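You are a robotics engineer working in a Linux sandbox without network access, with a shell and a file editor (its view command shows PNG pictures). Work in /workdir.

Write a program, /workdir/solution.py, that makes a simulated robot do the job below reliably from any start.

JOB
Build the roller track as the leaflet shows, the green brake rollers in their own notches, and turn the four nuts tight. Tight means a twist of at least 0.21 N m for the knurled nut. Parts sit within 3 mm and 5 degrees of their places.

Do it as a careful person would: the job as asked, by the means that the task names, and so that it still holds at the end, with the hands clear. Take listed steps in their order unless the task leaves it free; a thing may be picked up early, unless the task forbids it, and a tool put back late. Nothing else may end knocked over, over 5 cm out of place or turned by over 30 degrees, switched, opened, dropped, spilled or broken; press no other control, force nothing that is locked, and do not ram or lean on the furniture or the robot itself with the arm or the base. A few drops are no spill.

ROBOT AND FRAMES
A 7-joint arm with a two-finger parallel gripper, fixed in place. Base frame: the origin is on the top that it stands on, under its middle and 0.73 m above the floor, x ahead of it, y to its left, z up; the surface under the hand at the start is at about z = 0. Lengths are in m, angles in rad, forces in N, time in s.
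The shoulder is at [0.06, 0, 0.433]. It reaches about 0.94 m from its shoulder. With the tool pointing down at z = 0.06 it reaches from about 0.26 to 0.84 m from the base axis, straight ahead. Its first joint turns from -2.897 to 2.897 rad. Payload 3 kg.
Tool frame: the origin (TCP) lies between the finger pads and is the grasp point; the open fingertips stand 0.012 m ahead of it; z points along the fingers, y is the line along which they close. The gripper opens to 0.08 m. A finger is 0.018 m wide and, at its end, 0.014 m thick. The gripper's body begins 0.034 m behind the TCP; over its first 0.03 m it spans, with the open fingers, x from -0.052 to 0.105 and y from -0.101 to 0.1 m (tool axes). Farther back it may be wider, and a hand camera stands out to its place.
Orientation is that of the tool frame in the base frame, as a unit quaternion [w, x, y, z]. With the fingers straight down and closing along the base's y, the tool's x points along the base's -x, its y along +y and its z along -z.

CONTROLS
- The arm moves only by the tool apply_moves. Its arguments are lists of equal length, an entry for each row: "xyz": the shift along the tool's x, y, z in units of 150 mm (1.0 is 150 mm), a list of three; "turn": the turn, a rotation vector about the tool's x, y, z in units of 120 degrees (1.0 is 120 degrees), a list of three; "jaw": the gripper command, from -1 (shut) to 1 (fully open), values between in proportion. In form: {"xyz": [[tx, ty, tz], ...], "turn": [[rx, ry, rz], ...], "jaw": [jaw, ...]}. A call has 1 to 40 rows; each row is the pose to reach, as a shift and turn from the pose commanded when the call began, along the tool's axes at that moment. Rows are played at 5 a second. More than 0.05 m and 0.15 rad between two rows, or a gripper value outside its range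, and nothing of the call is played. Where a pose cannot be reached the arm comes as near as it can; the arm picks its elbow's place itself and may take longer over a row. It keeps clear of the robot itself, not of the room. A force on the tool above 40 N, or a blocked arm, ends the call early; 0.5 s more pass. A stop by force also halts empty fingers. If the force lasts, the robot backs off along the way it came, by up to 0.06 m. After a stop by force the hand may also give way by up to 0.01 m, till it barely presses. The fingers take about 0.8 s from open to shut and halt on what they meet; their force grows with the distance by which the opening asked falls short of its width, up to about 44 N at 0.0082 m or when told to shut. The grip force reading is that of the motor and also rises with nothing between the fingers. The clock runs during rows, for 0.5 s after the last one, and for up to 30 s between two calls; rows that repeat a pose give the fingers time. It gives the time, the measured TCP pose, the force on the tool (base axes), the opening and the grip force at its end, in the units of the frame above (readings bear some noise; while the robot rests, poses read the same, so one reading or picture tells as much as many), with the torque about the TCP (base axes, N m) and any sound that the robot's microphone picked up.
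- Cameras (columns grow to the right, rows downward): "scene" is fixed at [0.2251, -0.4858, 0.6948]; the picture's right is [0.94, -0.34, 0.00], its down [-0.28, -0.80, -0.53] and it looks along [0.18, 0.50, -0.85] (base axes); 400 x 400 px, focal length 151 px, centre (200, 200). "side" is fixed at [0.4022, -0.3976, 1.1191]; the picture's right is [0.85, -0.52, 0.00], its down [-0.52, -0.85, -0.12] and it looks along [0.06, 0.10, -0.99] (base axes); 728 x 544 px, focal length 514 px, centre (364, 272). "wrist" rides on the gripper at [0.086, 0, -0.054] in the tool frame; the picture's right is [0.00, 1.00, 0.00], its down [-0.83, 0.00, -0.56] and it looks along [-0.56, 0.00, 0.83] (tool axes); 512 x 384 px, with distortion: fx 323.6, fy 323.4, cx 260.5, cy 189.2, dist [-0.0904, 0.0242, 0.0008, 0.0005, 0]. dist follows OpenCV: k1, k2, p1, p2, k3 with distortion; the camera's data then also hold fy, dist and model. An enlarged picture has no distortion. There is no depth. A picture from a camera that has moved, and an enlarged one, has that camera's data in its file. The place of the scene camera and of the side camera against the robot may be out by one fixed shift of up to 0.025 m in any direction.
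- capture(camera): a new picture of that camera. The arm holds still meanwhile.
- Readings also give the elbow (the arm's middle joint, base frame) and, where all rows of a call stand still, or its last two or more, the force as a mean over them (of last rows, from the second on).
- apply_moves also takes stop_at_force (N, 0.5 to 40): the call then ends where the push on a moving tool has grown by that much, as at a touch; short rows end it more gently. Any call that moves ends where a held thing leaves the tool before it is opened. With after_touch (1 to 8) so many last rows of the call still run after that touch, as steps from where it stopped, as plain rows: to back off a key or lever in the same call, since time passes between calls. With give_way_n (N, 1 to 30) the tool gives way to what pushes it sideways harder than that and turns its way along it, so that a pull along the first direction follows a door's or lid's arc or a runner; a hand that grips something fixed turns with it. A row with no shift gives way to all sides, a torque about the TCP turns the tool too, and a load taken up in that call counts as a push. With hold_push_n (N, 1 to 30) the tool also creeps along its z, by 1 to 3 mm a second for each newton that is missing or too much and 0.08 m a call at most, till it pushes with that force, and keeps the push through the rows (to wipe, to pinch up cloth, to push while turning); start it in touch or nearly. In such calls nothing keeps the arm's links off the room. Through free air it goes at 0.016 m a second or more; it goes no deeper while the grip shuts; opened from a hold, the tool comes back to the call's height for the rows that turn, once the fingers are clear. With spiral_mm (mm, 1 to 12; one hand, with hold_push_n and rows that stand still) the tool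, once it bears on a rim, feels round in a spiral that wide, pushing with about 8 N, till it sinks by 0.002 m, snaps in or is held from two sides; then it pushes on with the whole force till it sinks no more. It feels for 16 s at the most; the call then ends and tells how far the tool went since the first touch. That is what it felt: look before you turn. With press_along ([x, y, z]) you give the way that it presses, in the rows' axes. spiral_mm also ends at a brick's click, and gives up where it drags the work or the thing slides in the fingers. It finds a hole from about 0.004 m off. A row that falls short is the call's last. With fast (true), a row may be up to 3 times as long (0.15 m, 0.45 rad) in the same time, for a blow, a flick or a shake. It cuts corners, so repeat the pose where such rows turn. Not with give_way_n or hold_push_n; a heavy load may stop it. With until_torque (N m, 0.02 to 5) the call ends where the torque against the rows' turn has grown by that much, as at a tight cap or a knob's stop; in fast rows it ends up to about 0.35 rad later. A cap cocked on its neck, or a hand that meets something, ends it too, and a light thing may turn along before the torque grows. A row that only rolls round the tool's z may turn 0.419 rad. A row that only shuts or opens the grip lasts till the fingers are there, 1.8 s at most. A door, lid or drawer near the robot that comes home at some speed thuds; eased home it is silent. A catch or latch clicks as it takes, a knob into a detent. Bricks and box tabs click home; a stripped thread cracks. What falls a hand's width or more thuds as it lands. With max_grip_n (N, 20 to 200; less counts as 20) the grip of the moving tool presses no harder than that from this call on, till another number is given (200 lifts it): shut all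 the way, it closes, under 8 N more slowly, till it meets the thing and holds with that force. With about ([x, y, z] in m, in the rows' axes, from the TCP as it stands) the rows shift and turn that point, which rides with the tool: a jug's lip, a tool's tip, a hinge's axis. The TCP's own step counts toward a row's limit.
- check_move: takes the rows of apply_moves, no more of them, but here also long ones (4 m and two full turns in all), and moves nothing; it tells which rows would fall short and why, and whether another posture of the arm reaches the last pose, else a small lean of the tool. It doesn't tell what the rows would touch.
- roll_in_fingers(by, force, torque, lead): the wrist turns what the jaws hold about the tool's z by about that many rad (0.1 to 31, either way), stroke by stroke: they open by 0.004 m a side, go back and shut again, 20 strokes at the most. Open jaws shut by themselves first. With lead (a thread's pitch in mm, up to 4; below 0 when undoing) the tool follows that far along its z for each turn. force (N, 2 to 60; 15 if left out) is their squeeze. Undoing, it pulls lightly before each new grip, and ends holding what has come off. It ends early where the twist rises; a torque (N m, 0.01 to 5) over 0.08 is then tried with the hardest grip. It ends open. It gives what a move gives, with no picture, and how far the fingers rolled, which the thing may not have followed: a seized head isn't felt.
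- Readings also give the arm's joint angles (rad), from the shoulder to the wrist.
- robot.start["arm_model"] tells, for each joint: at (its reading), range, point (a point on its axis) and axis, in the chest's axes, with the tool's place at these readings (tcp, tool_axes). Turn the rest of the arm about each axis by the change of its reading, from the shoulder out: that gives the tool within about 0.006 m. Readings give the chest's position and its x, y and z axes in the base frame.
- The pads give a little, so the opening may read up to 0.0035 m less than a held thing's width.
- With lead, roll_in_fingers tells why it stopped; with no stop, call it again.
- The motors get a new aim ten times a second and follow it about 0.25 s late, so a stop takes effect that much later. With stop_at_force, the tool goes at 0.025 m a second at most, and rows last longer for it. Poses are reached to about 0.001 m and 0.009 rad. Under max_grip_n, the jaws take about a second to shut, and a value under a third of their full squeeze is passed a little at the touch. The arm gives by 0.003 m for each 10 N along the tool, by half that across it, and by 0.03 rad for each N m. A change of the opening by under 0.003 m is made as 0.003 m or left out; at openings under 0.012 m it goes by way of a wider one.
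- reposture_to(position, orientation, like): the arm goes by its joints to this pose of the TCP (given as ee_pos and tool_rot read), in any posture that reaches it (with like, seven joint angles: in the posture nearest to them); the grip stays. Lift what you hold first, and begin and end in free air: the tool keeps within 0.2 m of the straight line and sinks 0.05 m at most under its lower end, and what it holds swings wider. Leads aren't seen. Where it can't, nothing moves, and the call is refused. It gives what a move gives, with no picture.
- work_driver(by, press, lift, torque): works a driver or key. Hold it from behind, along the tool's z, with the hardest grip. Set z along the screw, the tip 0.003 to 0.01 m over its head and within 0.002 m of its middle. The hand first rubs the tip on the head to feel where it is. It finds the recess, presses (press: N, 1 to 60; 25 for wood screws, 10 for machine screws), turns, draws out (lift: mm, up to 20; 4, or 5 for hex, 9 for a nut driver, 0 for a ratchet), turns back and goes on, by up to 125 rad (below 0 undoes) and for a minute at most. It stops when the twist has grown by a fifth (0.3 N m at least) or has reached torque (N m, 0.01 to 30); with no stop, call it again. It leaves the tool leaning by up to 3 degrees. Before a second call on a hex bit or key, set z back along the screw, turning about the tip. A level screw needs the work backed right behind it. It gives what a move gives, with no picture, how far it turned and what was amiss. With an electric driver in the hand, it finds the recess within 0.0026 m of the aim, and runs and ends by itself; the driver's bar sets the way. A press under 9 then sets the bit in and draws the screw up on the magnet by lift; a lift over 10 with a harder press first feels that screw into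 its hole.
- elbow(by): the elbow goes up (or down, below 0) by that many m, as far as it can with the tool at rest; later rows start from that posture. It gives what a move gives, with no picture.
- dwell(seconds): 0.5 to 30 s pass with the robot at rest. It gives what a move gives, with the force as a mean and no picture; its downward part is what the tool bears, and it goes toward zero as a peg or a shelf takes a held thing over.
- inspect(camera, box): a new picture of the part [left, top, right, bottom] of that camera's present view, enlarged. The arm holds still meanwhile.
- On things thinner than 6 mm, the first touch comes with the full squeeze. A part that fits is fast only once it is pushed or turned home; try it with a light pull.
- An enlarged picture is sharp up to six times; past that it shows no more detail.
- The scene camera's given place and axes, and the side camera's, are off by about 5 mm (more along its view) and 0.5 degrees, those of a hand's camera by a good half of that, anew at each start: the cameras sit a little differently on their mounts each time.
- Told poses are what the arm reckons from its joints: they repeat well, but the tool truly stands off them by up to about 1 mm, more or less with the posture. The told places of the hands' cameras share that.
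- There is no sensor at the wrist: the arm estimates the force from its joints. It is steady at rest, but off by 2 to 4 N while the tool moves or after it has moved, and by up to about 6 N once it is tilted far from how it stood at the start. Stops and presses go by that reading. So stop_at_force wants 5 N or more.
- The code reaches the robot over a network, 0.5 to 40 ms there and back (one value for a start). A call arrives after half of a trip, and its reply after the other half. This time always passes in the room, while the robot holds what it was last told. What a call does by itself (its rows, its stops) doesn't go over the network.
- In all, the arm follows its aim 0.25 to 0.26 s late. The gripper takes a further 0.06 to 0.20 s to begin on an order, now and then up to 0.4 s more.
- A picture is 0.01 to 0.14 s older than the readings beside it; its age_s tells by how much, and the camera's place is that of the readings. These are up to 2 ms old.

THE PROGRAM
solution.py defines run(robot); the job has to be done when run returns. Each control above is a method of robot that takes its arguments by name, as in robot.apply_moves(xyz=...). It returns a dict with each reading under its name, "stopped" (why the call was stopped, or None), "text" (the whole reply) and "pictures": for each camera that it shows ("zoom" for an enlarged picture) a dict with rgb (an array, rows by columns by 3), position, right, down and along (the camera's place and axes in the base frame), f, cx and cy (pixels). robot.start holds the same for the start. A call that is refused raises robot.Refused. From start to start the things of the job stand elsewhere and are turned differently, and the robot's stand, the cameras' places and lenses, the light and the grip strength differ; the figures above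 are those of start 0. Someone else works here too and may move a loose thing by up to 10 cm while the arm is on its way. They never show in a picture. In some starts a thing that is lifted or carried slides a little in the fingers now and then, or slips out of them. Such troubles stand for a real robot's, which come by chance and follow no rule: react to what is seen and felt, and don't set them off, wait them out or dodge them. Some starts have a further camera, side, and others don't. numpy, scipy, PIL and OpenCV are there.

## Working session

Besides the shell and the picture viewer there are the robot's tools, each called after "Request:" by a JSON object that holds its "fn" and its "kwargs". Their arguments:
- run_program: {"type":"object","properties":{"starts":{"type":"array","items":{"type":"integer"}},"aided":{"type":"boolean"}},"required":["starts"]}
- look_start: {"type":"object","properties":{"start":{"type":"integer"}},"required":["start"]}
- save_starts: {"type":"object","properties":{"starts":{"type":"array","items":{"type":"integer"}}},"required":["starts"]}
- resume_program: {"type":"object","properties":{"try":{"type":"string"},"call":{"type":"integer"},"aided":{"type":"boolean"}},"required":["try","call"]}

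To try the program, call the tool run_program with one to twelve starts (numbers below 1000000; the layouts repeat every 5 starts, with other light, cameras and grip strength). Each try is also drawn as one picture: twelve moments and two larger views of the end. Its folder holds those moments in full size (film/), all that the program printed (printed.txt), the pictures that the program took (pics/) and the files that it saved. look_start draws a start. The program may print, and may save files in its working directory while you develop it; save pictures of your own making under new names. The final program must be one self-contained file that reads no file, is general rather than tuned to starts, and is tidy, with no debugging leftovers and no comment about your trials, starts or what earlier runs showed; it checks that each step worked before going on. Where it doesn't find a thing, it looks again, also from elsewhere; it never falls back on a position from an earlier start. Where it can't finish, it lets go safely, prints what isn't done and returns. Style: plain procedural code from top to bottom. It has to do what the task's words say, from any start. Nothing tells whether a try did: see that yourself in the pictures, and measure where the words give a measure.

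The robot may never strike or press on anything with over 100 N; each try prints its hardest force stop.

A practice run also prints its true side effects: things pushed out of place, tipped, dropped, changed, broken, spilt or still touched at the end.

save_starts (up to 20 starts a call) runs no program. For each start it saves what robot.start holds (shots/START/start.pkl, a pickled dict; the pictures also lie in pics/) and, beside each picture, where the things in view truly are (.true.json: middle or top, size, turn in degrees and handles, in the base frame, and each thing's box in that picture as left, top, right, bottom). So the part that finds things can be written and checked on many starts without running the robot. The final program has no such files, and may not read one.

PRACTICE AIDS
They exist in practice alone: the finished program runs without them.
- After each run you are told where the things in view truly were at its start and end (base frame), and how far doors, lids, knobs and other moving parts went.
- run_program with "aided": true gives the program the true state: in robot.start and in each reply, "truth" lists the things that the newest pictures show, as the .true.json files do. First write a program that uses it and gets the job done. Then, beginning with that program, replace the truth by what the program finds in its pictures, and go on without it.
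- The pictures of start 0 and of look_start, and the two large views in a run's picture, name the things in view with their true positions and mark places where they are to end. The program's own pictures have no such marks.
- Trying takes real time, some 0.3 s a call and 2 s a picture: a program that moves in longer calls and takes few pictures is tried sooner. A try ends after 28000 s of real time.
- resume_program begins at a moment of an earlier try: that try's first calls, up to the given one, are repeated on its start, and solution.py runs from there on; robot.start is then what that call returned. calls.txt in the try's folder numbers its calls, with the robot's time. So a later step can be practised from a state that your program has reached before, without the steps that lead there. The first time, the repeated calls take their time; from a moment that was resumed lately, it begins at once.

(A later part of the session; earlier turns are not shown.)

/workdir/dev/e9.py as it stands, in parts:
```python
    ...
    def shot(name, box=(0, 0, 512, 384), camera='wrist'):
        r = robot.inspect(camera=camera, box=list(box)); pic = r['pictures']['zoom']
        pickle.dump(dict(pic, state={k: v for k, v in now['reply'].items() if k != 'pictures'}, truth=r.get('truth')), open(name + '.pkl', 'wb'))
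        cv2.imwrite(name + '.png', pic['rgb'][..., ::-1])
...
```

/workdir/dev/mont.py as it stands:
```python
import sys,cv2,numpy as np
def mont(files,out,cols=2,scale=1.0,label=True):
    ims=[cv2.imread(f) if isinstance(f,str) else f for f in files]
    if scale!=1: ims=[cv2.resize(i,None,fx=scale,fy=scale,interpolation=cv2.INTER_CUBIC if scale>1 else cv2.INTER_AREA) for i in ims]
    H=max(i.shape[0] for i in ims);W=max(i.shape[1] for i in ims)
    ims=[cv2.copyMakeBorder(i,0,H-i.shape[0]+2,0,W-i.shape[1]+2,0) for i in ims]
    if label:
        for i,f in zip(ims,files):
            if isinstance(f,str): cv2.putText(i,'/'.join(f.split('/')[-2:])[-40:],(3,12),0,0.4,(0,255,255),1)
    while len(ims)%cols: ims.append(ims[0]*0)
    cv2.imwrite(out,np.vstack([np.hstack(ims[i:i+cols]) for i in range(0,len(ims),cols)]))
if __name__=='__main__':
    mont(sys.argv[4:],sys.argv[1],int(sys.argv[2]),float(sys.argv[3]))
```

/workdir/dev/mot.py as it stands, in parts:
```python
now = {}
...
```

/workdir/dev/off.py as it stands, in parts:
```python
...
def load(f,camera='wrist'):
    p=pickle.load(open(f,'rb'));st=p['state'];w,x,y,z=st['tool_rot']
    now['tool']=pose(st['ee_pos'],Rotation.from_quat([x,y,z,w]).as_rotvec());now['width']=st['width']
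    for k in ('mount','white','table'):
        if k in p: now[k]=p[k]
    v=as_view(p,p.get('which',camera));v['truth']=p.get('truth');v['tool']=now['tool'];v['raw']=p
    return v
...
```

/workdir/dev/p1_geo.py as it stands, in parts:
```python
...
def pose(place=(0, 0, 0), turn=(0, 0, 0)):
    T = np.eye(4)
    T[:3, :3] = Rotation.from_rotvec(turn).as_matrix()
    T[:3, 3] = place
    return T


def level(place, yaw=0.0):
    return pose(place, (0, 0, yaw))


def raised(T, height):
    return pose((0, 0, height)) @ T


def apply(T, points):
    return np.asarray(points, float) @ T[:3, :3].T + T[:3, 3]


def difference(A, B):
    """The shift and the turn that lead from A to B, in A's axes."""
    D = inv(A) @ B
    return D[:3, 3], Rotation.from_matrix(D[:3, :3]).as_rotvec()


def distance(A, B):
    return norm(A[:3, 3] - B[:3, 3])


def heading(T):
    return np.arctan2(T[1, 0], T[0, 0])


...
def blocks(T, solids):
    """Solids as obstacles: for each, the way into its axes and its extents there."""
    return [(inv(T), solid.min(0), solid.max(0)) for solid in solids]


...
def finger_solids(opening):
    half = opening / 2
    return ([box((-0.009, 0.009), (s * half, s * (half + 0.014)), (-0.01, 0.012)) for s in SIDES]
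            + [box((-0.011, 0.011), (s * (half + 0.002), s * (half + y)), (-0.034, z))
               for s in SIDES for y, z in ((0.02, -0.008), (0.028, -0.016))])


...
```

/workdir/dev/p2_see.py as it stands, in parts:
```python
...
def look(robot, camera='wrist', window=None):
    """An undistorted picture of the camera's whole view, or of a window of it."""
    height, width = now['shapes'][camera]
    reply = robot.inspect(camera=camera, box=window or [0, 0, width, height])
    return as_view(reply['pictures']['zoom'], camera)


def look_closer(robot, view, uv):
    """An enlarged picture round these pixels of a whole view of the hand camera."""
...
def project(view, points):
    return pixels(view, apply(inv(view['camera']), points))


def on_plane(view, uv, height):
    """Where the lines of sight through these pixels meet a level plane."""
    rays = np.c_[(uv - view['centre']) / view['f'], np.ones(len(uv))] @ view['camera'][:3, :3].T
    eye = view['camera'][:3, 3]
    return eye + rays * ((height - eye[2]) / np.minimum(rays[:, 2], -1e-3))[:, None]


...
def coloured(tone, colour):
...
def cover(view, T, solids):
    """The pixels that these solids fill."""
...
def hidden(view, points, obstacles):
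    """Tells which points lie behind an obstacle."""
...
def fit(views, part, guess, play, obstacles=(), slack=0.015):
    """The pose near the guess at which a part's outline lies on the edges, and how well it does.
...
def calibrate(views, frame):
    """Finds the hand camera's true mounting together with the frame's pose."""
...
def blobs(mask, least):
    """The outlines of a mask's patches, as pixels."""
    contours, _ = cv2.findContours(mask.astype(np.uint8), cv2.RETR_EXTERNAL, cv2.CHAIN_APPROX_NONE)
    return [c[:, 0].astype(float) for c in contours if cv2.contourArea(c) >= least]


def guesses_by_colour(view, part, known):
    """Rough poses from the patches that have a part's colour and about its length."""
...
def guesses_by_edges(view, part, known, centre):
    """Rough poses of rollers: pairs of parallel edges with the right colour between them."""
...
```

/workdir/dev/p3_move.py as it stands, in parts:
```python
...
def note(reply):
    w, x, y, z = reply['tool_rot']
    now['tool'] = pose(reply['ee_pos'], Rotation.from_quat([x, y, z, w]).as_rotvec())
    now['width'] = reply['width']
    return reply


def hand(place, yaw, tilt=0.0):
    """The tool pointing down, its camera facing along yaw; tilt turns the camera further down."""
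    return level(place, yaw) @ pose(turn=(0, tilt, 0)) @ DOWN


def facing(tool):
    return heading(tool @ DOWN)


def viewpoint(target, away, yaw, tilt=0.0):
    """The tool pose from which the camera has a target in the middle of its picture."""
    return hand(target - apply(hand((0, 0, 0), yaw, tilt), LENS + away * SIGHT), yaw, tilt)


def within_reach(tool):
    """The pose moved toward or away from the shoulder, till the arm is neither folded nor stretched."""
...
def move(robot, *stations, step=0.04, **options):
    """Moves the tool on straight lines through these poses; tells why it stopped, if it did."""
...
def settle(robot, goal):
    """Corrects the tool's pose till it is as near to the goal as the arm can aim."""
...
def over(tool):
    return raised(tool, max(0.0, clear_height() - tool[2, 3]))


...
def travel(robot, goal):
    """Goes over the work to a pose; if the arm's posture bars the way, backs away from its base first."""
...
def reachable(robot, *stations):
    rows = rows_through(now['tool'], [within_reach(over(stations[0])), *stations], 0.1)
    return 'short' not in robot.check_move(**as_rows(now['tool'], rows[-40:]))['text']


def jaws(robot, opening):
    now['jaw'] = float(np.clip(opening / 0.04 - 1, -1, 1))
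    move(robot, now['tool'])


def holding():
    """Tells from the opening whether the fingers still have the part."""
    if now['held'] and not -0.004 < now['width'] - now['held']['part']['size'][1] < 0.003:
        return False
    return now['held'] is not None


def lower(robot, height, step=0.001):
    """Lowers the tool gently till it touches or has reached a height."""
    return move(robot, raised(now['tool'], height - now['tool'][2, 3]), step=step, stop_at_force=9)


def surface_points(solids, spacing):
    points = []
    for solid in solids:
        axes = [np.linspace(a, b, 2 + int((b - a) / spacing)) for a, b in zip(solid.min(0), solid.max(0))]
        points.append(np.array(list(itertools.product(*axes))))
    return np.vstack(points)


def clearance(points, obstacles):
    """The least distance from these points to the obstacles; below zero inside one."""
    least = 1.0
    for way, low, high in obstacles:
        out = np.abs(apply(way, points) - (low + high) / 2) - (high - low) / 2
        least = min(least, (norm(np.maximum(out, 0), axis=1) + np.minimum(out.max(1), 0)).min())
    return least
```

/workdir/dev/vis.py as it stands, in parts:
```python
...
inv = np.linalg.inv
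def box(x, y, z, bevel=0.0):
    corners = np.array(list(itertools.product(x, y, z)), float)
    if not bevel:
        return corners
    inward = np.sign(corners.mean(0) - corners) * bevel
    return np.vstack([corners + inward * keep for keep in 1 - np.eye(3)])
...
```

```bash
cd /workdir/dev; cat >> p2_see.py <<'E'


def obstacles(without=None):
    """All that is known to stand on the bench, but for a loose thing at the given pose."""
    things = now['placed'] + [(part, T) for part, T in now['loose'] if without is None or distance(T, without) > 0.018]
    studs = [box((x - 0.004, x + 0.004), (y - 0.004, y + 0.004), (0, STUD_TOP)) for x, y in STUDS]
    found = blocks(now['frame'], FRAME['solids'] + studs)
    for part, T in things:
        found += blocks(T, part['solids'])
    for part, T in now['nests'] + now['loose']:
        if abs(T[2, 3] - part['rest']) < 0.005:
            found += blocks(level((*T[:2, 3], part['rest']), heading(T)), part['nest'])
    return found


def detect(view, part):
    """The poses of the loose parts of one kind in a picture."""
    known = cover(view, now['tool'], finger_solids(now['width']))
    for other, T in now['placed']:
        known |= cover(view, T, other['solids'])
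    known = cv2.dilate(known, np.ones((5, 5), np.uint8)) > 0
    if part['spin'] == 0:
        guesses = guesses_by_edges(view, part, known, on_plane(view, view['centre'][None], 0.02)[0])
    else:
        guesses = guesses_by_colour(view, part, known)
    fits = [fit([view], part, T, np.multiply(part['play'], (1, 1, 0.3, 1, 0.3, 1)), obstacles(T), 0.008) for T in guesses]
    found = []
    for T, agreement in sorted(fits, key=lambda pair: -pair[1]):
        taken = found + [U for _, U in now['placed']]
        if agreement > 0.6 and -0.01 < T[2, 3] < 0.09 and all(distance(T, U) > 0.022 for U in taken):
            found.append(T)
    return found


def in_sight(view, points):
    """Tells whether all these points are in the picture and clear of the fingers."""
    height, width = view['rgb'].shape[:2]
    uv = project(view, points)
    inside = (uv > 8).all() and (uv < (width - 8, height - 8)).all()
    return inside and (apply(inv(view['camera']), points)[:, 2] > 0).all() and not hidden(view, points, view['fingers']).any()


def ends(part, T):
    return apply(T, [(s * part['size'][0] / 2, 0, 0) for s in SIDES])


def take_stock(view, parts):
    """Brings the list of loose parts up to date with what a picture shows."""
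    for part in parts:
        found = detect(view, part)
        whole = [T for T in found if in_sight(view, ends(part, T))]
        kept = [(kind, T) for kind, T in now['loose'] if kind is not part
                or not (in_sight(view, ends(part, T)) or any(overlap(part, T, U) for U in whole))]
        cut = [T for T in found if not any(overlap(part, T, U) for U in whole + [U for kind, U in kept if kind is part])]
        now['loose'] = kept + [(part, T) for T in whole + cut]


def overlap(part, A, B):
    """Tells whether two sightings of a kind of part are of the same one."""
    along, across, _ = np.abs(difference(A, B)[0])
    return across < 0.018 and along < max(0.018, part['size'][0] / 2)


# ---------------------------------------------------------------- the leaflet

def read_drawing(view):
    """The green rollers' notches, if the picture's middle shows the track drawn from above."""
    tone = view['tone']
    masks = {colour: coloured(tone, colour) for colour in ('yellow', 'green', 'blue')}
    masks['red'] = (tone[..., 0] - tone[..., 1] > 0.5) & (tone[..., 2] - tone[..., 1] > -0.35)
    ink = cv2.dilate(np.any(list(masks.values()), axis=0).astype(np.uint8), np.ones((9, 9), np.uint8))
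    middle = np.array(ink.shape[::-1]) / 2
    patches = [uv for uv in blobs(ink, 5000) if cv2.pointPolygonTest(uv.astype(np.float32), tuple(middle), False) > 0]
    if not patches:
        return None
    drawing = cv2.fillPoly(np.zeros_like(ink), [patches[0].astype(np.int32)], 1) > 0
    rails, reds, greens = (sorted(blobs(masks[c] & drawing, 60), key=len)[::-1] for c in ('yellow', 'red', 'green'))
    if len(rails) < 2 or not reds or len(greens) < 2:
        return None
    hull = cv2.convexHull(np.vstack(rails).astype(np.float32))[:, 0]
    rectangle = cv2.boxPoints(cv2.minAreaRect(hull))
    corners = np.array([hull[np.argmin(norm(hull - corner, axis=1))] for corner in rectangle])
    if norm(corners[0] - corners[1]) < norm(corners[1] - corners[2]):
        corners = np.roll(corners, 1, axis=0)
    plan = cv2.getPerspectiveTransform(corners, np.float32([(-0.2, -0.091), (0.2, -0.091), (0.2, 0.091), (-0.2, 0.091)]))
    red, *greens = (cv2.perspectiveTransform(uv[None], plan)[0] for uv in reds[:1] + greens[:2])
    places = np.array([(uv.min(0) + uv.max(0)) / 2 for uv in [red] + greens])
    places[:, 0] *= np.sign(places[0, 0])
    notches = [int(np.argmin(np.abs(NOTCHES - x))) for x in places[1:, 0]]
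    errors = places - [(x, 0) for x in (SLOT, *NOTCHES[notches])]
    square = all(np.ptp(uv[:, 0]) < 0.036 and np.ptp(uv[:, 1]) > 0.11 for uv in greens)
    return sorted(notches) if square and np.abs(errors).max() < 0.009 and notches[0] != notches[1] else None


def drawings(view):
    """The outlines of the patches of print that hold both yellow and green, the greenest first."""
    yellow, green, blue = (coloured(view['tone'], colour) for colour in ('yellow', 'green', 'blue'))
    ink = cv2.morphologyEx((yellow | green | blue).astype(np.uint8), cv2.MORPH_CLOSE, np.ones((3, 3), np.uint8))
    found = []
    for uv in blobs(ink, 300):
        patch = cv2.fillPoly(np.zeros_like(ink), [uv.astype(np.int32)], 1) > 0
        if (yellow & patch).sum() > 40 and 20 < (green & patch).sum() < patch.sum() / 3:
            found.append(((green & patch).sum(), uv))
    return [uv for _, uv in sorted(found, key=lambda pair: -pair[0])]
E
cat > p4_job.py <<'E'


# ---------------------------------------------------------------- finding things

def on_bench(along, back, height=0.0):
    """A point given along the frame and behind it, as the hand faces it."""
    return apply(level(now['frame'][:2, 3].tolist() + [0], now['ahead'] - QUARTER), (along, back, height))


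def look_at(robot, target, away, yaw, tilt=0.0):
    travel(robot, within_reach(viewpoint(target, away, yaw, tilt)))
    return look(robot)


def frames_in(view):
    return guesses_by_colour(view, FRAME, np.zeros(view['rgb'].shape[:2], bool))


def find_frame(robot):
    """Finds the frame and, from several sides of it, calibrates the hand camera."""
    hints = [T[:3, 3] for T in frames_in(look(robot, 'scene'))]
    sweep = [np.array([np.cos(a), np.sin(a), 0]) * 0.55 for a in (-0.4, -1.0, 0.2, 0.8)]
    for place in hints + sweep:
        tool = within_reach(viewpoint(place, 0.45, QUARTER, 0.45))
        move(robot, raised(now['tool'], max(0.0, 0.38 - now['tool'][2, 3])), raised(tool, max(0.0, 0.38 - tool[2, 3])))
        views = [look(robot)]
        for rough in frames_in(views[0]):
            now['frame'], agreement = fit(views[:1], FRAME, rough, (0.03, 0.03, 0.01, 0, 0, 0.1))
            if agreement < 0.5:
                continue
            now['ahead'] = heading(now['frame']) % np.pi - QUARTER
            now['ahead'] += np.pi if now['ahead'] < YAWS[1] - np.pi else 0
            for along, away, turn, tilt in ((0.08, 0.3, -2.3, 0.3), (-0.05, 0.24, -QUARTER, 0), (0.1, 0.22, 0, 0), (-0.11, 0.22, 0, 0)):
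                views.append(look_at(robot, on_bench(along, 0, 0.03), away, now['ahead'] + turn, tilt))
            flips = [level((*now['frame'][:2, 3], 0), heading(now['frame']) + turn) for turn in (0, np.pi)]
            best = max(flips, key=lambda T: calibrate(views, T)[1])
            now['frame'], agreement = calibrate(views, best)
            if agreement > 0.8:
                return True
            now['mount'] = np.eye(4)
            break
    return False


def read_leaflet(robot):
    """The notches of the green rollers, counted from the end stop."""
    for along, back, away, turn in ((0, 0.23, 0.42, 0), (0.15, 0.2, 0.36, 0.2), (-0.15, 0.2, 0.36, -0.2), (0.3, 0.3, 0.5, -0.5)):
        view = look_at(robot, on_bench(along, back, 0.12), away, now['ahead'] + turn)
        for uv in drawings(view)[:4]:
            notches = read_drawing(look_closer(robot, view, uv))
            if notches:
                return notches
    return None


def survey(robot, parts, wanted=None):
    """Looks over the bench for loose parts; ends early once one of a wanted kind is seen."""
    near = [(0.33, -0.07, 0.4, 0.45), (0, -0.05, 0.45, 0.45), (-0.37, -0.1, 0.38, 0.25)]
    far = [(-0.37, -0.3, 0.42, 0.45), (0, -0.35, 0.42, 0.45), (0.25, -0.28, 0.4, 0.45)]
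    for along, back, away, tilt in near + (far if wanted else []):
        take_stock(look_at(robot, on_bench(along, back), away, now['ahead'], tilt), parts)
        if wanted and loose(wanted):
            break


def loose(part):
    return [T for kind, T in now['loose'] if kind is part]


def forget(T):
    now['loose'] = [(kind, U) for kind, U in now['loose'] if distance(T, U) > 0.018]


def grip_pose(part, T):
    return T @ pose((0, 0, part['rise'])) @ DOWN


def turned_for_hand(part, T, liked):
    """Of the poses that look the same for a part, the one that the hand takes best, facing near liked."""
    turns = [liked - heading(T)] if part is NUT else [0, np.pi]
    options = [T @ level((0, 0, 0), turn) for turn in turns]
    return min(options, key=lambda U: abs(heading(U) - liked) + (0 if YAWS[0] < heading(U) < YAWS[1] else 9))


def overlook(robot, part, T):
    """A picture of a whole part from above its near end and a little to its side."""
    T = turned_for_hand(part, T, now['ahead'] - (0.7 if part is not NUT else 0))
    length = part['size'][0]
    side = 0.04 if apply(inv(T), SHOULDER)[1] < 0 else -0.04
    if part is RAIL:
        side = 0.05 if apply(inv(T), now['frame'][:3, 3])[1] < 0 else -0.05
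    eye = apply(level(T[:3, 3], heading(T)), (-length / 2 - 0.045, side, max(0.18, 0.6 * length)))
    travel(robot, within_reach(hand(eye - apply(hand((0, 0, 0), heading(T)), LENS), heading(T))))
    return look(robot)


def locate(robot, part, hint):
    """Looks for a loose part near the hint and, failing that, round about and all over the bench."""
    for attempt in range(8):
        if hint is not None:
            view = overlook(robot, part, hint)
            take_stock(view, [part] + {NUT['name']: [], STOP['name']: [NUT]}.get(part['name'], [p for p in (STEEL, GREEN) if part['spin'] == 0 and p is not part]))
            seen = [T for T in loose(part) if overlap(part, T, hint)]
            if seen and distance(seen[0], hint) < 0.025 and in_sight(view, ends(part, seen[0])):
                return seen[0], view
            if not seen:
                before = loose(part)
                take_stock(look_at(robot, hint[:3, 3] * (1, 1, 0), 0.38, now['ahead'], 0.3), [part])
                seen = [T for T in loose(part) if not any(overlap(part, T, U) for U in before)]
            if seen:
                hint = min(seen, key=lambda T: distance(T, hint))
                continue
        if not loose(part):
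            survey(robot, [part], part)
        if not loose(part):
            break
        hint = next_of(part)
    return None, None


def next_of(part):
    """The loose part to fetch next: the outermost, but a green roller leaves room for leaning over the next."""
    spans = [norm(T[:2, 3] - SHOULDER[:2]) for T in loose(part)]
    return loose(part)[int(np.argmin(spans) if part is GREEN else np.argmax(spans))] if spans else None


# ---------------------------------------------------------------- picking up

def grips(part, T):
    """The ways to take a part, each as its cost, the tool's pose in the part's axes and the opening."""
    turns = np.arange(-12, 12) * np.pi / 12 if part is NUT else (0, np.pi)
    leans = (0, 0.12, -0.12, 0.25, -0.25, 0.38, -0.38, 0.46, -0.46, 0.54, -0.54) if part['spin'] == 0 else (0,)
    tilts = (0, -0.15, -0.3, -0.4, -0.5) if part is NUT else (0,)
    for turn, lean, tilt in itertools.product(turns, leans, tilts):
        grip = grip_pose(part, level((0, 0, 0), turn) @ pose(turn=(lean, tilt, 0)))
        yaw = facing(T @ grip)
        if YAWS[0] < yaw < YAWS[1]:
            for spare, cost in ((0.012, 0), (0.007, 0.03), (0.004, 0.1)):
                yield cost + abs(lean) + 2 * abs(tilt) + 0.05 * abs(yaw - now['ahead'] + 0.4), grip, part['size'][1] + spare


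def choose_grip(robot, part, T):
    """The best grip that keeps the hand off its surroundings and that the arm can reach."""
    near = obstacles(T) + blocks(np.eye(4), STAND)
    near = [block for block in near if clearance(T[None, :3, 3], [block]) < 0.15]
    body = surface_points(HAND, 0.012)
    options = []
    for cost, grip, opening in grips(part, T):
        fingers = surface_points(finger_solids(opening), 0.008)
        room = min(clearance(apply(T @ grip, body), near) - 0.002, clearance(apply(T @ grip, fingers), near))
        if room > -0.003:
            options.append((cost + 60 * max(0.0, 0.002 - room), grip, opening))
    refused = []
    for _, grip, opening in sorted(options, key=lambda option: option[0]):
        if len(refused) < 40 and not any(np.allclose(grip, other) for other in refused):
            if reachable(robot, raised(T @ grip, 0.03), T @ grip):
                return grip, opening
            refused.append(grip)
    return None, None


def pick(robot, part, T, first_view):
    """Takes a located part, after a last look from just above it."""
    T, _ = fit([first_view], part, T, part['play'], obstacles(T), 0.003)
    grip, opening = choose_grip(robot, part, T)
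    if grip is None or not travel(robot, raised(T @ grip, 0.035)):
        return False
    T, agreement = fit([first_view, look(robot)], part, T, part['play'], obstacles(T), 0.006)
    if agreement < 0.5:
        return False
    goal = T @ grip
    jaws(robot, opening)
    settle(robot, raised(goal, 0.03))
    lower(robot, goal[2, 3], step=0.004)
    if now['tool'][2, 3] < goal[2, 3] + 0.003:
        jaws(robot, 0)
        now['held'] = dict(part=part, pose=inv(now['tool']) @ T, origin=T)
        if holding():
            now['held']['pose'] = in_fingers(part, now['held']['pose'])
            now['nests'].append((part, T))
            forget(T)
            return True
        now['held'] = None
        jaws(robot, max(opening, now['width'] + 0.006))
    move(robot, raised(now['tool'], 0.035))
    return False


def in_fingers(part, held):
    """A held part's pose in the tool's axes, centred and squared by the fingers."""
    axis = held[:3, 2] if part is NUT else held[:3, 0] * -np.sign(held[0, 0])
    pitch = np.arctan2(-axis[0], -axis[2]) if part is NUT else np.arctan2(axis[2], -axis[0])
    return pose(held[:3, 3] * (1, 0, 1)) @ DOWN @ pose(turn=(0, pitch, 0))


# ---------------------------------------------------------------- putting in

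def let_go(robot):
    """Opens the fingers just enough, and draws them straight out."""
    jaws(robot, now['held']['part']['size'][1] + (0.004 if now['held']['part']['spin'] == 0 else 0.009))
    now['held'] = None
    move(robot, raised(now['tool'], 0.03), step=0.015)
    jaws(robot, 0.08)


def see_held(view):
    """Measures how the held part lies in the fingers."""
    held = now['held']
    part = held['part']
    play = (0 if part is RAIL else 0.005, 0.001, 0.005, 0, 0.1, 0 if part is NUT else 0.01)
    T, agreement = fit([view], part, now['tool'] @ held['pose'], play, slack=0.008)
    if agreement > 0.5:
        held['pose'] = inv(now['tool']) @ T
    return agreement > 0.5


def feel_in(robot, part, height):
    """Presses lightly and feels round till the held part sinks to its depth."""
    move(robot, now['tool'], now['tool'], hold_push_n=12, spiral_mm=7)
    if part is RAIL and holding() and now['tool'][2, 3] > height + 0.003:
        swings = [level((0, 0, 0), turn) for turn in (0.025, -0.025, 0)]
        move(robot, *[now['tool'] @ swing for swing in swings for _ in range(5)], hold_push_n=12)


def insert(robot, seat):
    """Carries the held part to a seat, given in the frame's axes, and lowers it in."""
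    part = now['held']['part']
    liked = now['ahead'] - (QUARTER if part is RAIL else 0)
    seat = inv(now['frame']) @ turned_for_hand(part, now['frame'] @ seat, liked)
    for attempt in range(3):
        travel(robot, over(now['frame'] @ seat @ inv(now['held']['pose'])))
        if not holding():
            return False
        view = look(robot)
        see_held(view)
        in_front = obstacles()[len(FRAME['solids']):] + blocks(now['tool'] @ now['held']['pose'], part['solids'])
        frame, agreement = fit([view], FRAME, now['frame'], (0.0002, 0.0002, 0, 0, 0, 0.0003), in_front, 0.002)
        goal = (frame if agreement > 0.6 else now['frame']) @ seat @ inv(now['held']['pose'])
        above = raised(goal, part['entry'] + 0.004)
        move(robot, above, step=0.02)
        if holding() and settle(robot, above):
            lower(robot, goal[2, 3] - 0.004)
            if holding() and now['tool'][2, 3] > goal[2, 3] + 0.003:
                feel_in(robot, part, goal[2, 3])
            if holding() and abs(now['tool'][2, 3] - goal[2, 3]) < 0.003 and distance(now['tool'], goal) < 0.012:
                return True
        if not holding():
            return False
        move(robot, over(now['tool']), step=0.004, stop_at_force=20)
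    return False


def put_back(robot):
    """Sets the held part down where it came from."""
    held = now['held']
    goal = turned_for_hand(held['part'], held['origin'], facing(now['tool'])) @ inv(held['pose'])
    if travel(robot, raised(goal, 0.035)) and holding():
        settle(robot, raised(goal, 0.03))
        lower(robot, goal[2, 3] - 0.003, step=0.002)
    let_go(robot)


def sits_right(robot, part, seat):
    """Checks in a picture that a part lies in its seat."""
    goal = now['frame'] @ seat
    for view in (lambda: look(robot), lambda: overlook(robot, part, goal)):
        T, agreement = fit([view()], part, goal, (0 if part is RAIL else 0.003, 0.003, 0.003, 0, 0.03, 0.03), obstacles(), 0.003)
        shift, turn = difference(goal, T)
        if agreement > 0.5 and np.abs(shift).max() < 0.004 and norm(turn) < 0.05:
            return True
    return False


def tighten(robot, seat):
    """Turns the nut in the fingers down till it is tight."""
    rear = (now['frame'] @ seat)[:2, 3] @ (np.cos(now['ahead']), np.sin(now['ahead'])) > on_bench(0, 0)[:2] @ (np.cos(now['ahead']), np.sin(now['ahead']))
    stroke, lead = (1.2, 0.6) if rear else (2.2, 0.3)
    axis = (now['tool'] @ now['held']['pose'])[:3, 3]
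    below = now['tool'][2, 3] - axis[2]
    now['held'] = None
    jaws(robot, 0.038)
    rolled = 0.0
    while rolled < 60:
        goal = hand((*axis[:2], now['tool'][2, 3]), now['ahead'] + lead)
        move(robot, goal)
        reply = note(robot.roll_in_fingers(by=stroke, force=20, torque=0.3, lead=1.0))
        rolled += reply['fingers rolled']
        if reply['stopped']:
            break
    sunk = now['tool'][2, 3] - below < WALL_TOP + 0.018 + 0.0087 + 0.0025
    move(robot, raised(now['tool'], 0.03))
    jaws(robot, 0.08)
    return sunk and 'torque asked' in (reply['stopped'] or '')


def install(robot, part, seat):
    """Fetches a part of this kind and fits it; what is lost on the way is looked for and fetched again."""
    hint = next_of(part)
    for attempt in range(7):
        jaws(robot, 0.08) if now['jaw'] < 1 else None
        T, view = locate(robot, part, hint)
        if T is None:
            return False
        hint = T
        if not pick(robot, part, T, view):
            continue
        if not insert(robot, seat):
            if holding():
                put_back(robot)
            else:
                hint = level((*now['tool'][:2, 3], part['rest']), facing(now['tool']))
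                now['held'] = None
            continue
        if part is NUT:
            done = tighten(robot, seat)
        else:
            let_go(robot)
            done = sits_right(robot, part, seat)
        if done:
            now['placed'].append((part, now['frame'] @ seat))
            return True
        if part is NUT:
            return False
        hint = now['frame'] @ seat
    return False


# ---------------------------------------------------------------- the job

def steps(greens):
    """The leaflet's steps, each a list of parts with their seats in the frame's axes."""
    order = range(8) if max(greens) >= 7 - min(greens) else range(7, -1, -1)
    rollers = [(GREEN if k in greens else STEEL, level((NOTCHES[k], 0, 0.036), QUARTER)) for k in order]
    stop = [(STOP, level((SLOT, 0, 0.049), QUARTER))]
    rails = [(RAIL, level((0, s * 0.081, WALL_TOP + 0.009))) for s in SIDES]
    nuts = [(NUT, level((x, y, STUD_TOP + 0.0087 - NUT['entry']))) for x, y in STUDS]
    return rollers + stop + rails + nuts


def run(robot):
    note(robot.start)
    now['shapes'] = {camera: shot['rgb'].shape[:2] for camera, shot in robot.start['pictures'].items()}
    if not find_frame(robot):
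        print('Not done: the frame was not found.')
        return
    greens = read_leaflet(robot)
    if greens is None:
        print('Not done: the leaflet could not be read.')
        return
    survey(robot, [STEEL, GREEN, STOP, RAIL, NUT])
    todo = steps(greens)
    while todo and install(robot, *todo[0]):
        todo.pop(0)
    travel(robot, within_reach(hand(on_bench(0, -0.12, 0.25), now['ahead'])))
    print('Not done: ' + ', '.join(part['name'] for part, _ in todo) if todo else 'The track is built and its nuts are tight.')
E
cat > o7.py <<'E'
from off import *
cal=pickle.load(open('cal.pkl','rb'));out=[]
for s in range(1,6):
    F,now['mount'],now['white']=cal[s]
    v=load(f'/workdir/runs/013_start{s}/L.pkl');r=[]
    for uv in drawings(v):
        c=(uv.min(0)+uv.max(0))/2;k=1/np.clip(1.5*(np.ptp(uv,axis=0)/[512,384]).max(),1/6,1)
        M=np.array([[k,0,256-k*c[0]],[0,k,192-k*c[1]]]);z=dict(tone=cv2.warpAffine(v['tone'],M,(512,384)))
        r.append((c.round(),read_drawing(z)))
    print(s,r)
E
python3 o7.py
```

```text
1 [(array([322., 134.]), None)]
2 [(array([216., 148.]), None)]
3 []
4 [(array([243., 140.]), None)]
5 [(array([301., 130.]), None)]
```

```bash
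cd /workdir; ls; ls dev; wc -l dev/p*.py; cat dev/p1_geo.py
```

```text
dev
pics
runs
shots
solution.py
start0
v
base.py
cal.pkl
e1.py
e2.py
e3.py
e4.py
e5.py
e6.py
e7.py
e8.py
e9.py
fit0.py
kin.py
mont.py
mot.py
o1.py
o2.py
o3.py
o4.py
o5.py
o6.py
o7.py
off.py
p1_geo.py
p2_see.py
p3_move.py
p4_job.py
t.py
t2.py
t3.py
t4.py
t5.py
tri.py
vis.py
x0.pkl
  146 dev/p1_geo.py
  399 dev/p2_see.py
  147 dev/p3_move.py
  355 dev/p4_job.py
 1047 total
"""Builds the roller track of the leaflet: rollers and end stop, then the rails, then the nuts.

Things are found by fitting simple solid models to the edges in the hand camera's pictures.
Poses are 4 x 4 matrices in the base frame; lengths are in m and angles in rad.
"""
import itertools

import cv2
import numpy as np
from scipy.spatial.transform import Rotation

inv = np.linalg.inv
norm = np.linalg.norm
QUARTER = np.pi / 2


# ---------------------------------------------------------------- geometry

def pose(place=(0, 0, 0), turn=(0, 0, 0)):
    T = np.eye(4)
    T[:3, :3] = Rotation.from_rotvec(turn).as_matrix()
    T[:3, 3] = place
    return T


def level(place, yaw=0.0):
    return pose(place, (0, 0, yaw))


def raised(T, height):
    return pose((0, 0, height)) @ T


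def apply(T, points):
    return np.asarray(points, float) @ T[:3, :3].T + T[:3, 3]


def difference(A, B):
    """The shift and the turn that lead from A to B, in A's axes."""
    D = inv(A) @ B
    return D[:3, 3], Rotation.from_matrix(D[:3, :3]).as_rotvec()


def distance(A, B):
    return norm(A[:3, 3] - B[:3, 3])


def heading(T):
    return np.arctan2(T[1, 0], T[0, 0])


def box(x, y, z, bevel=0.0):
    """The corners of a box with the given extents."""
    corners = np.array(list(itertools.product(x, y, z)), float)
    if not bevel:
        return corners
    inward = np.sign(corners.mean(0) - corners) * bevel
    return np.vstack([corners + inward * keep for keep in 1 - np.eye(3)])


def drum(rings, axis):
    """The corners of a round solid, given as (radius, place along the axis) pairs."""
    a = np.linspace(0, 2 * np.pi, 48, endpoint=False)
    corners = [np.c_[r * np.cos(a), r * np.sin(a), np.full(len(a), at)] for r, at in rings]
    return np.roll(np.vstack(corners), axis + 1, axis=1)


def blocks(T, solids):
    """Solids as obstacles: for each, the way into its axes and its extents there."""
    return [(inv(T), solid.min(0), solid.max(0)) for solid in solids]


# ---------------------------------------------------------------- the kit

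# A part's origin is its middle; x runs along it and z is up. The fingers close along its y.
#   tint:  weighs the logarithms of red, green and blue so that it outscores its surroundings
#   marks: dark discs on it (holes, bearings), each with the way it faces
#   rest:  the height of its middle as it is laid out;  rise: where it is held, above its middle
#   spin:  the axis that it is round about;  play: how far a guess at its pose may be out
#   nest:  the piece of tray or holder that stands round it;  entry: how deep it goes into its place
SIDES = (-1, 1)
DARK = (-0.35, -0.35, -0.35)
WALL_TOP = 0.045
STUD_TOP = 0.0752
NOTCHES = 0.1337 - 0.04187 * np.arange(8)  # counted from the end stop's slot
SLOT = 0.1637
STUDS = list(itertools.product((-0.186, 0.186), (-0.081, 0.081)))

FRAME = dict(
    name='frame', colour='blue', tint=(-1, 0, 1), size=(0.43, 0.19), rest=0.0, marks=[],
    solids=[box((-0.2, 0.2), (s * 0.07, s * 0.0918), (0, WALL_TOP), 0.0003) for s in SIDES]
    + [box(x, (-0.075, 0.075), (0, 0.012), 0.0003) for x in ((-0.2, -0.176), (-0.022, 0.002), (0.176, 0.2))]
    + [box((s * 0.185, s * 0.222), (-0.0122, 0.0122), (0, 0.004), 0.0003) for s in SIDES])

STEEL = dict(
    name='steel roller', colour='grey', tint=None, size=(0.162, 0.026), rest=0.026, rise=0.004, spin=0,
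    solids=[drum([(r, s * x) for s in SIDES for r, x in ((0.013, 0.0635), (0.0115, 0.0665))], 0),
            drum([(r, s * x) for s in SIDES for r, x in ((0.004, 0.08), (0.003, 0.081))], 0)],
    marks=[(drum([(0.011, s * 0.0665)], 0), (s, 0, 0)) for s in SIDES],
    nest=[box((s * 0.07, s * 0.089), (-0.023, 0.023), (-0.026, 0.004)) for s in SIDES]
    + [box((-0.07, 0.07), (-0.023, 0.023), (-0.026, -0.02))],
    play=(0.02, 0.02, 0.015, 0, 0.08, 0.2), entry=0.013)

GREEN = dict(STEEL, name='green roller', colour='green', tint=(-1, 1, 0))

STOP = dict(
    name='end stop', colour='red', tint=(1, -1, 0), size=(0.163, 0.0075), rest=0.038, rise=0.026, spin=None,
    solids=[box((-0.0676, 0.0676), (-0.00375, 0.00375), (-0.033, 0.033), 0.0004),
            box((-0.0815, 0.0815), (-0.00375, 0.00375), (-0.033, -0.0036), 0.0004)],
    marks=[], nest=[box((-0.055, 0.055), (-0.016, 0.016), (-0.038, -0.013))],
    play=(0.02, 0.02, 0.005, 0.05, 0.03, 0.2), entry=0.03)

RAIL = dict(
    name='rail', colour='yellow', tint=(1, 0, -1), size=(0.4, 0.02), rest=0.009, rise=0.0085, spin=None,
    solids=[box((-0.2, 0.2), (-0.01, 0.01), (-0.009, 0.009), 0.0005)],
    marks=[(drum([(0.0036, 0.009)], 2) + (s * 0.186, 0, 0), (0, 0, 1)) for s in SIDES],
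    nest=[], play=(0.03, 0.02, 0.002, 0, 0.005, 0.2), entry=0.0305)

NUT = dict(
    name='nut', colour='yellow', tint=(1, 0, -1), size=(0.028, 0.028), rest=0.0087, rise=0.007, spin=2,
    solids=[drum([(0.0127, -0.0043), (0.0133, -0.0035), (0.0133, 0.0075), (0.0126, 0.0087)], 2),
            drum([(0.0093, -0.0085), (0.0093, 0)], 2)],
    marks=[(drum([(0.0033, 0.0087)], 2), (0, 0, 1))],
    nest=[], play=(0.02, 0.02, 0.002, 0, 0, 0), entry=0.006)

# The robot: its shoulder, its stand and the bench under it, and its hand in the tool's axes.
SHOULDER = np.array([0.06, 0, 0.433])
STAND = [box((-0.21, 0.15), (-0.115, 0.115), (0, 0.1)), box((-2, 2), (-2, 2), (-1, 0))]
LENS = np.array([0.086, 0, -0.054])
SIGHT = np.array([-0.562, 0, 0.827])
LENS_IN_CAMERA_AXES = np.array([0, -0.0408, -0.093])
HAND = [box((-0.03, 0.03), (-0.101, 0.101), (-0.09, -0.034)), box((0.07, 0.1), (-0.02, 0.02), (-0.085, -0.046))]
DOWN = np.diag([-1.0, 1.0, -1.0, 1.0])
YAWS = (-1.35, 1.9)  # the ways the hand can face all over the bench, given its last joint's range


def finger_solids(opening):
    half = opening / 2
    return ([box((-0.009, 0.009), (s * half, s * (half + 0.014)), (-0.01, 0.012)) for s in SIDES]
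            + [box((-0.011, 0.011), (s * (half + 0.002), s * (half + y)), (-0.034, z))
               for s in SIDES for y, z in ((0.02, -0.008), (0.028, -0.016))])


# What the robot knows at present: its last readings, the cameras' corrections, the things seen.
now = dict(jaw=1.0, mount=np.eye(4), white={}, held=None, loose=[], placed=[], nests=[])
```

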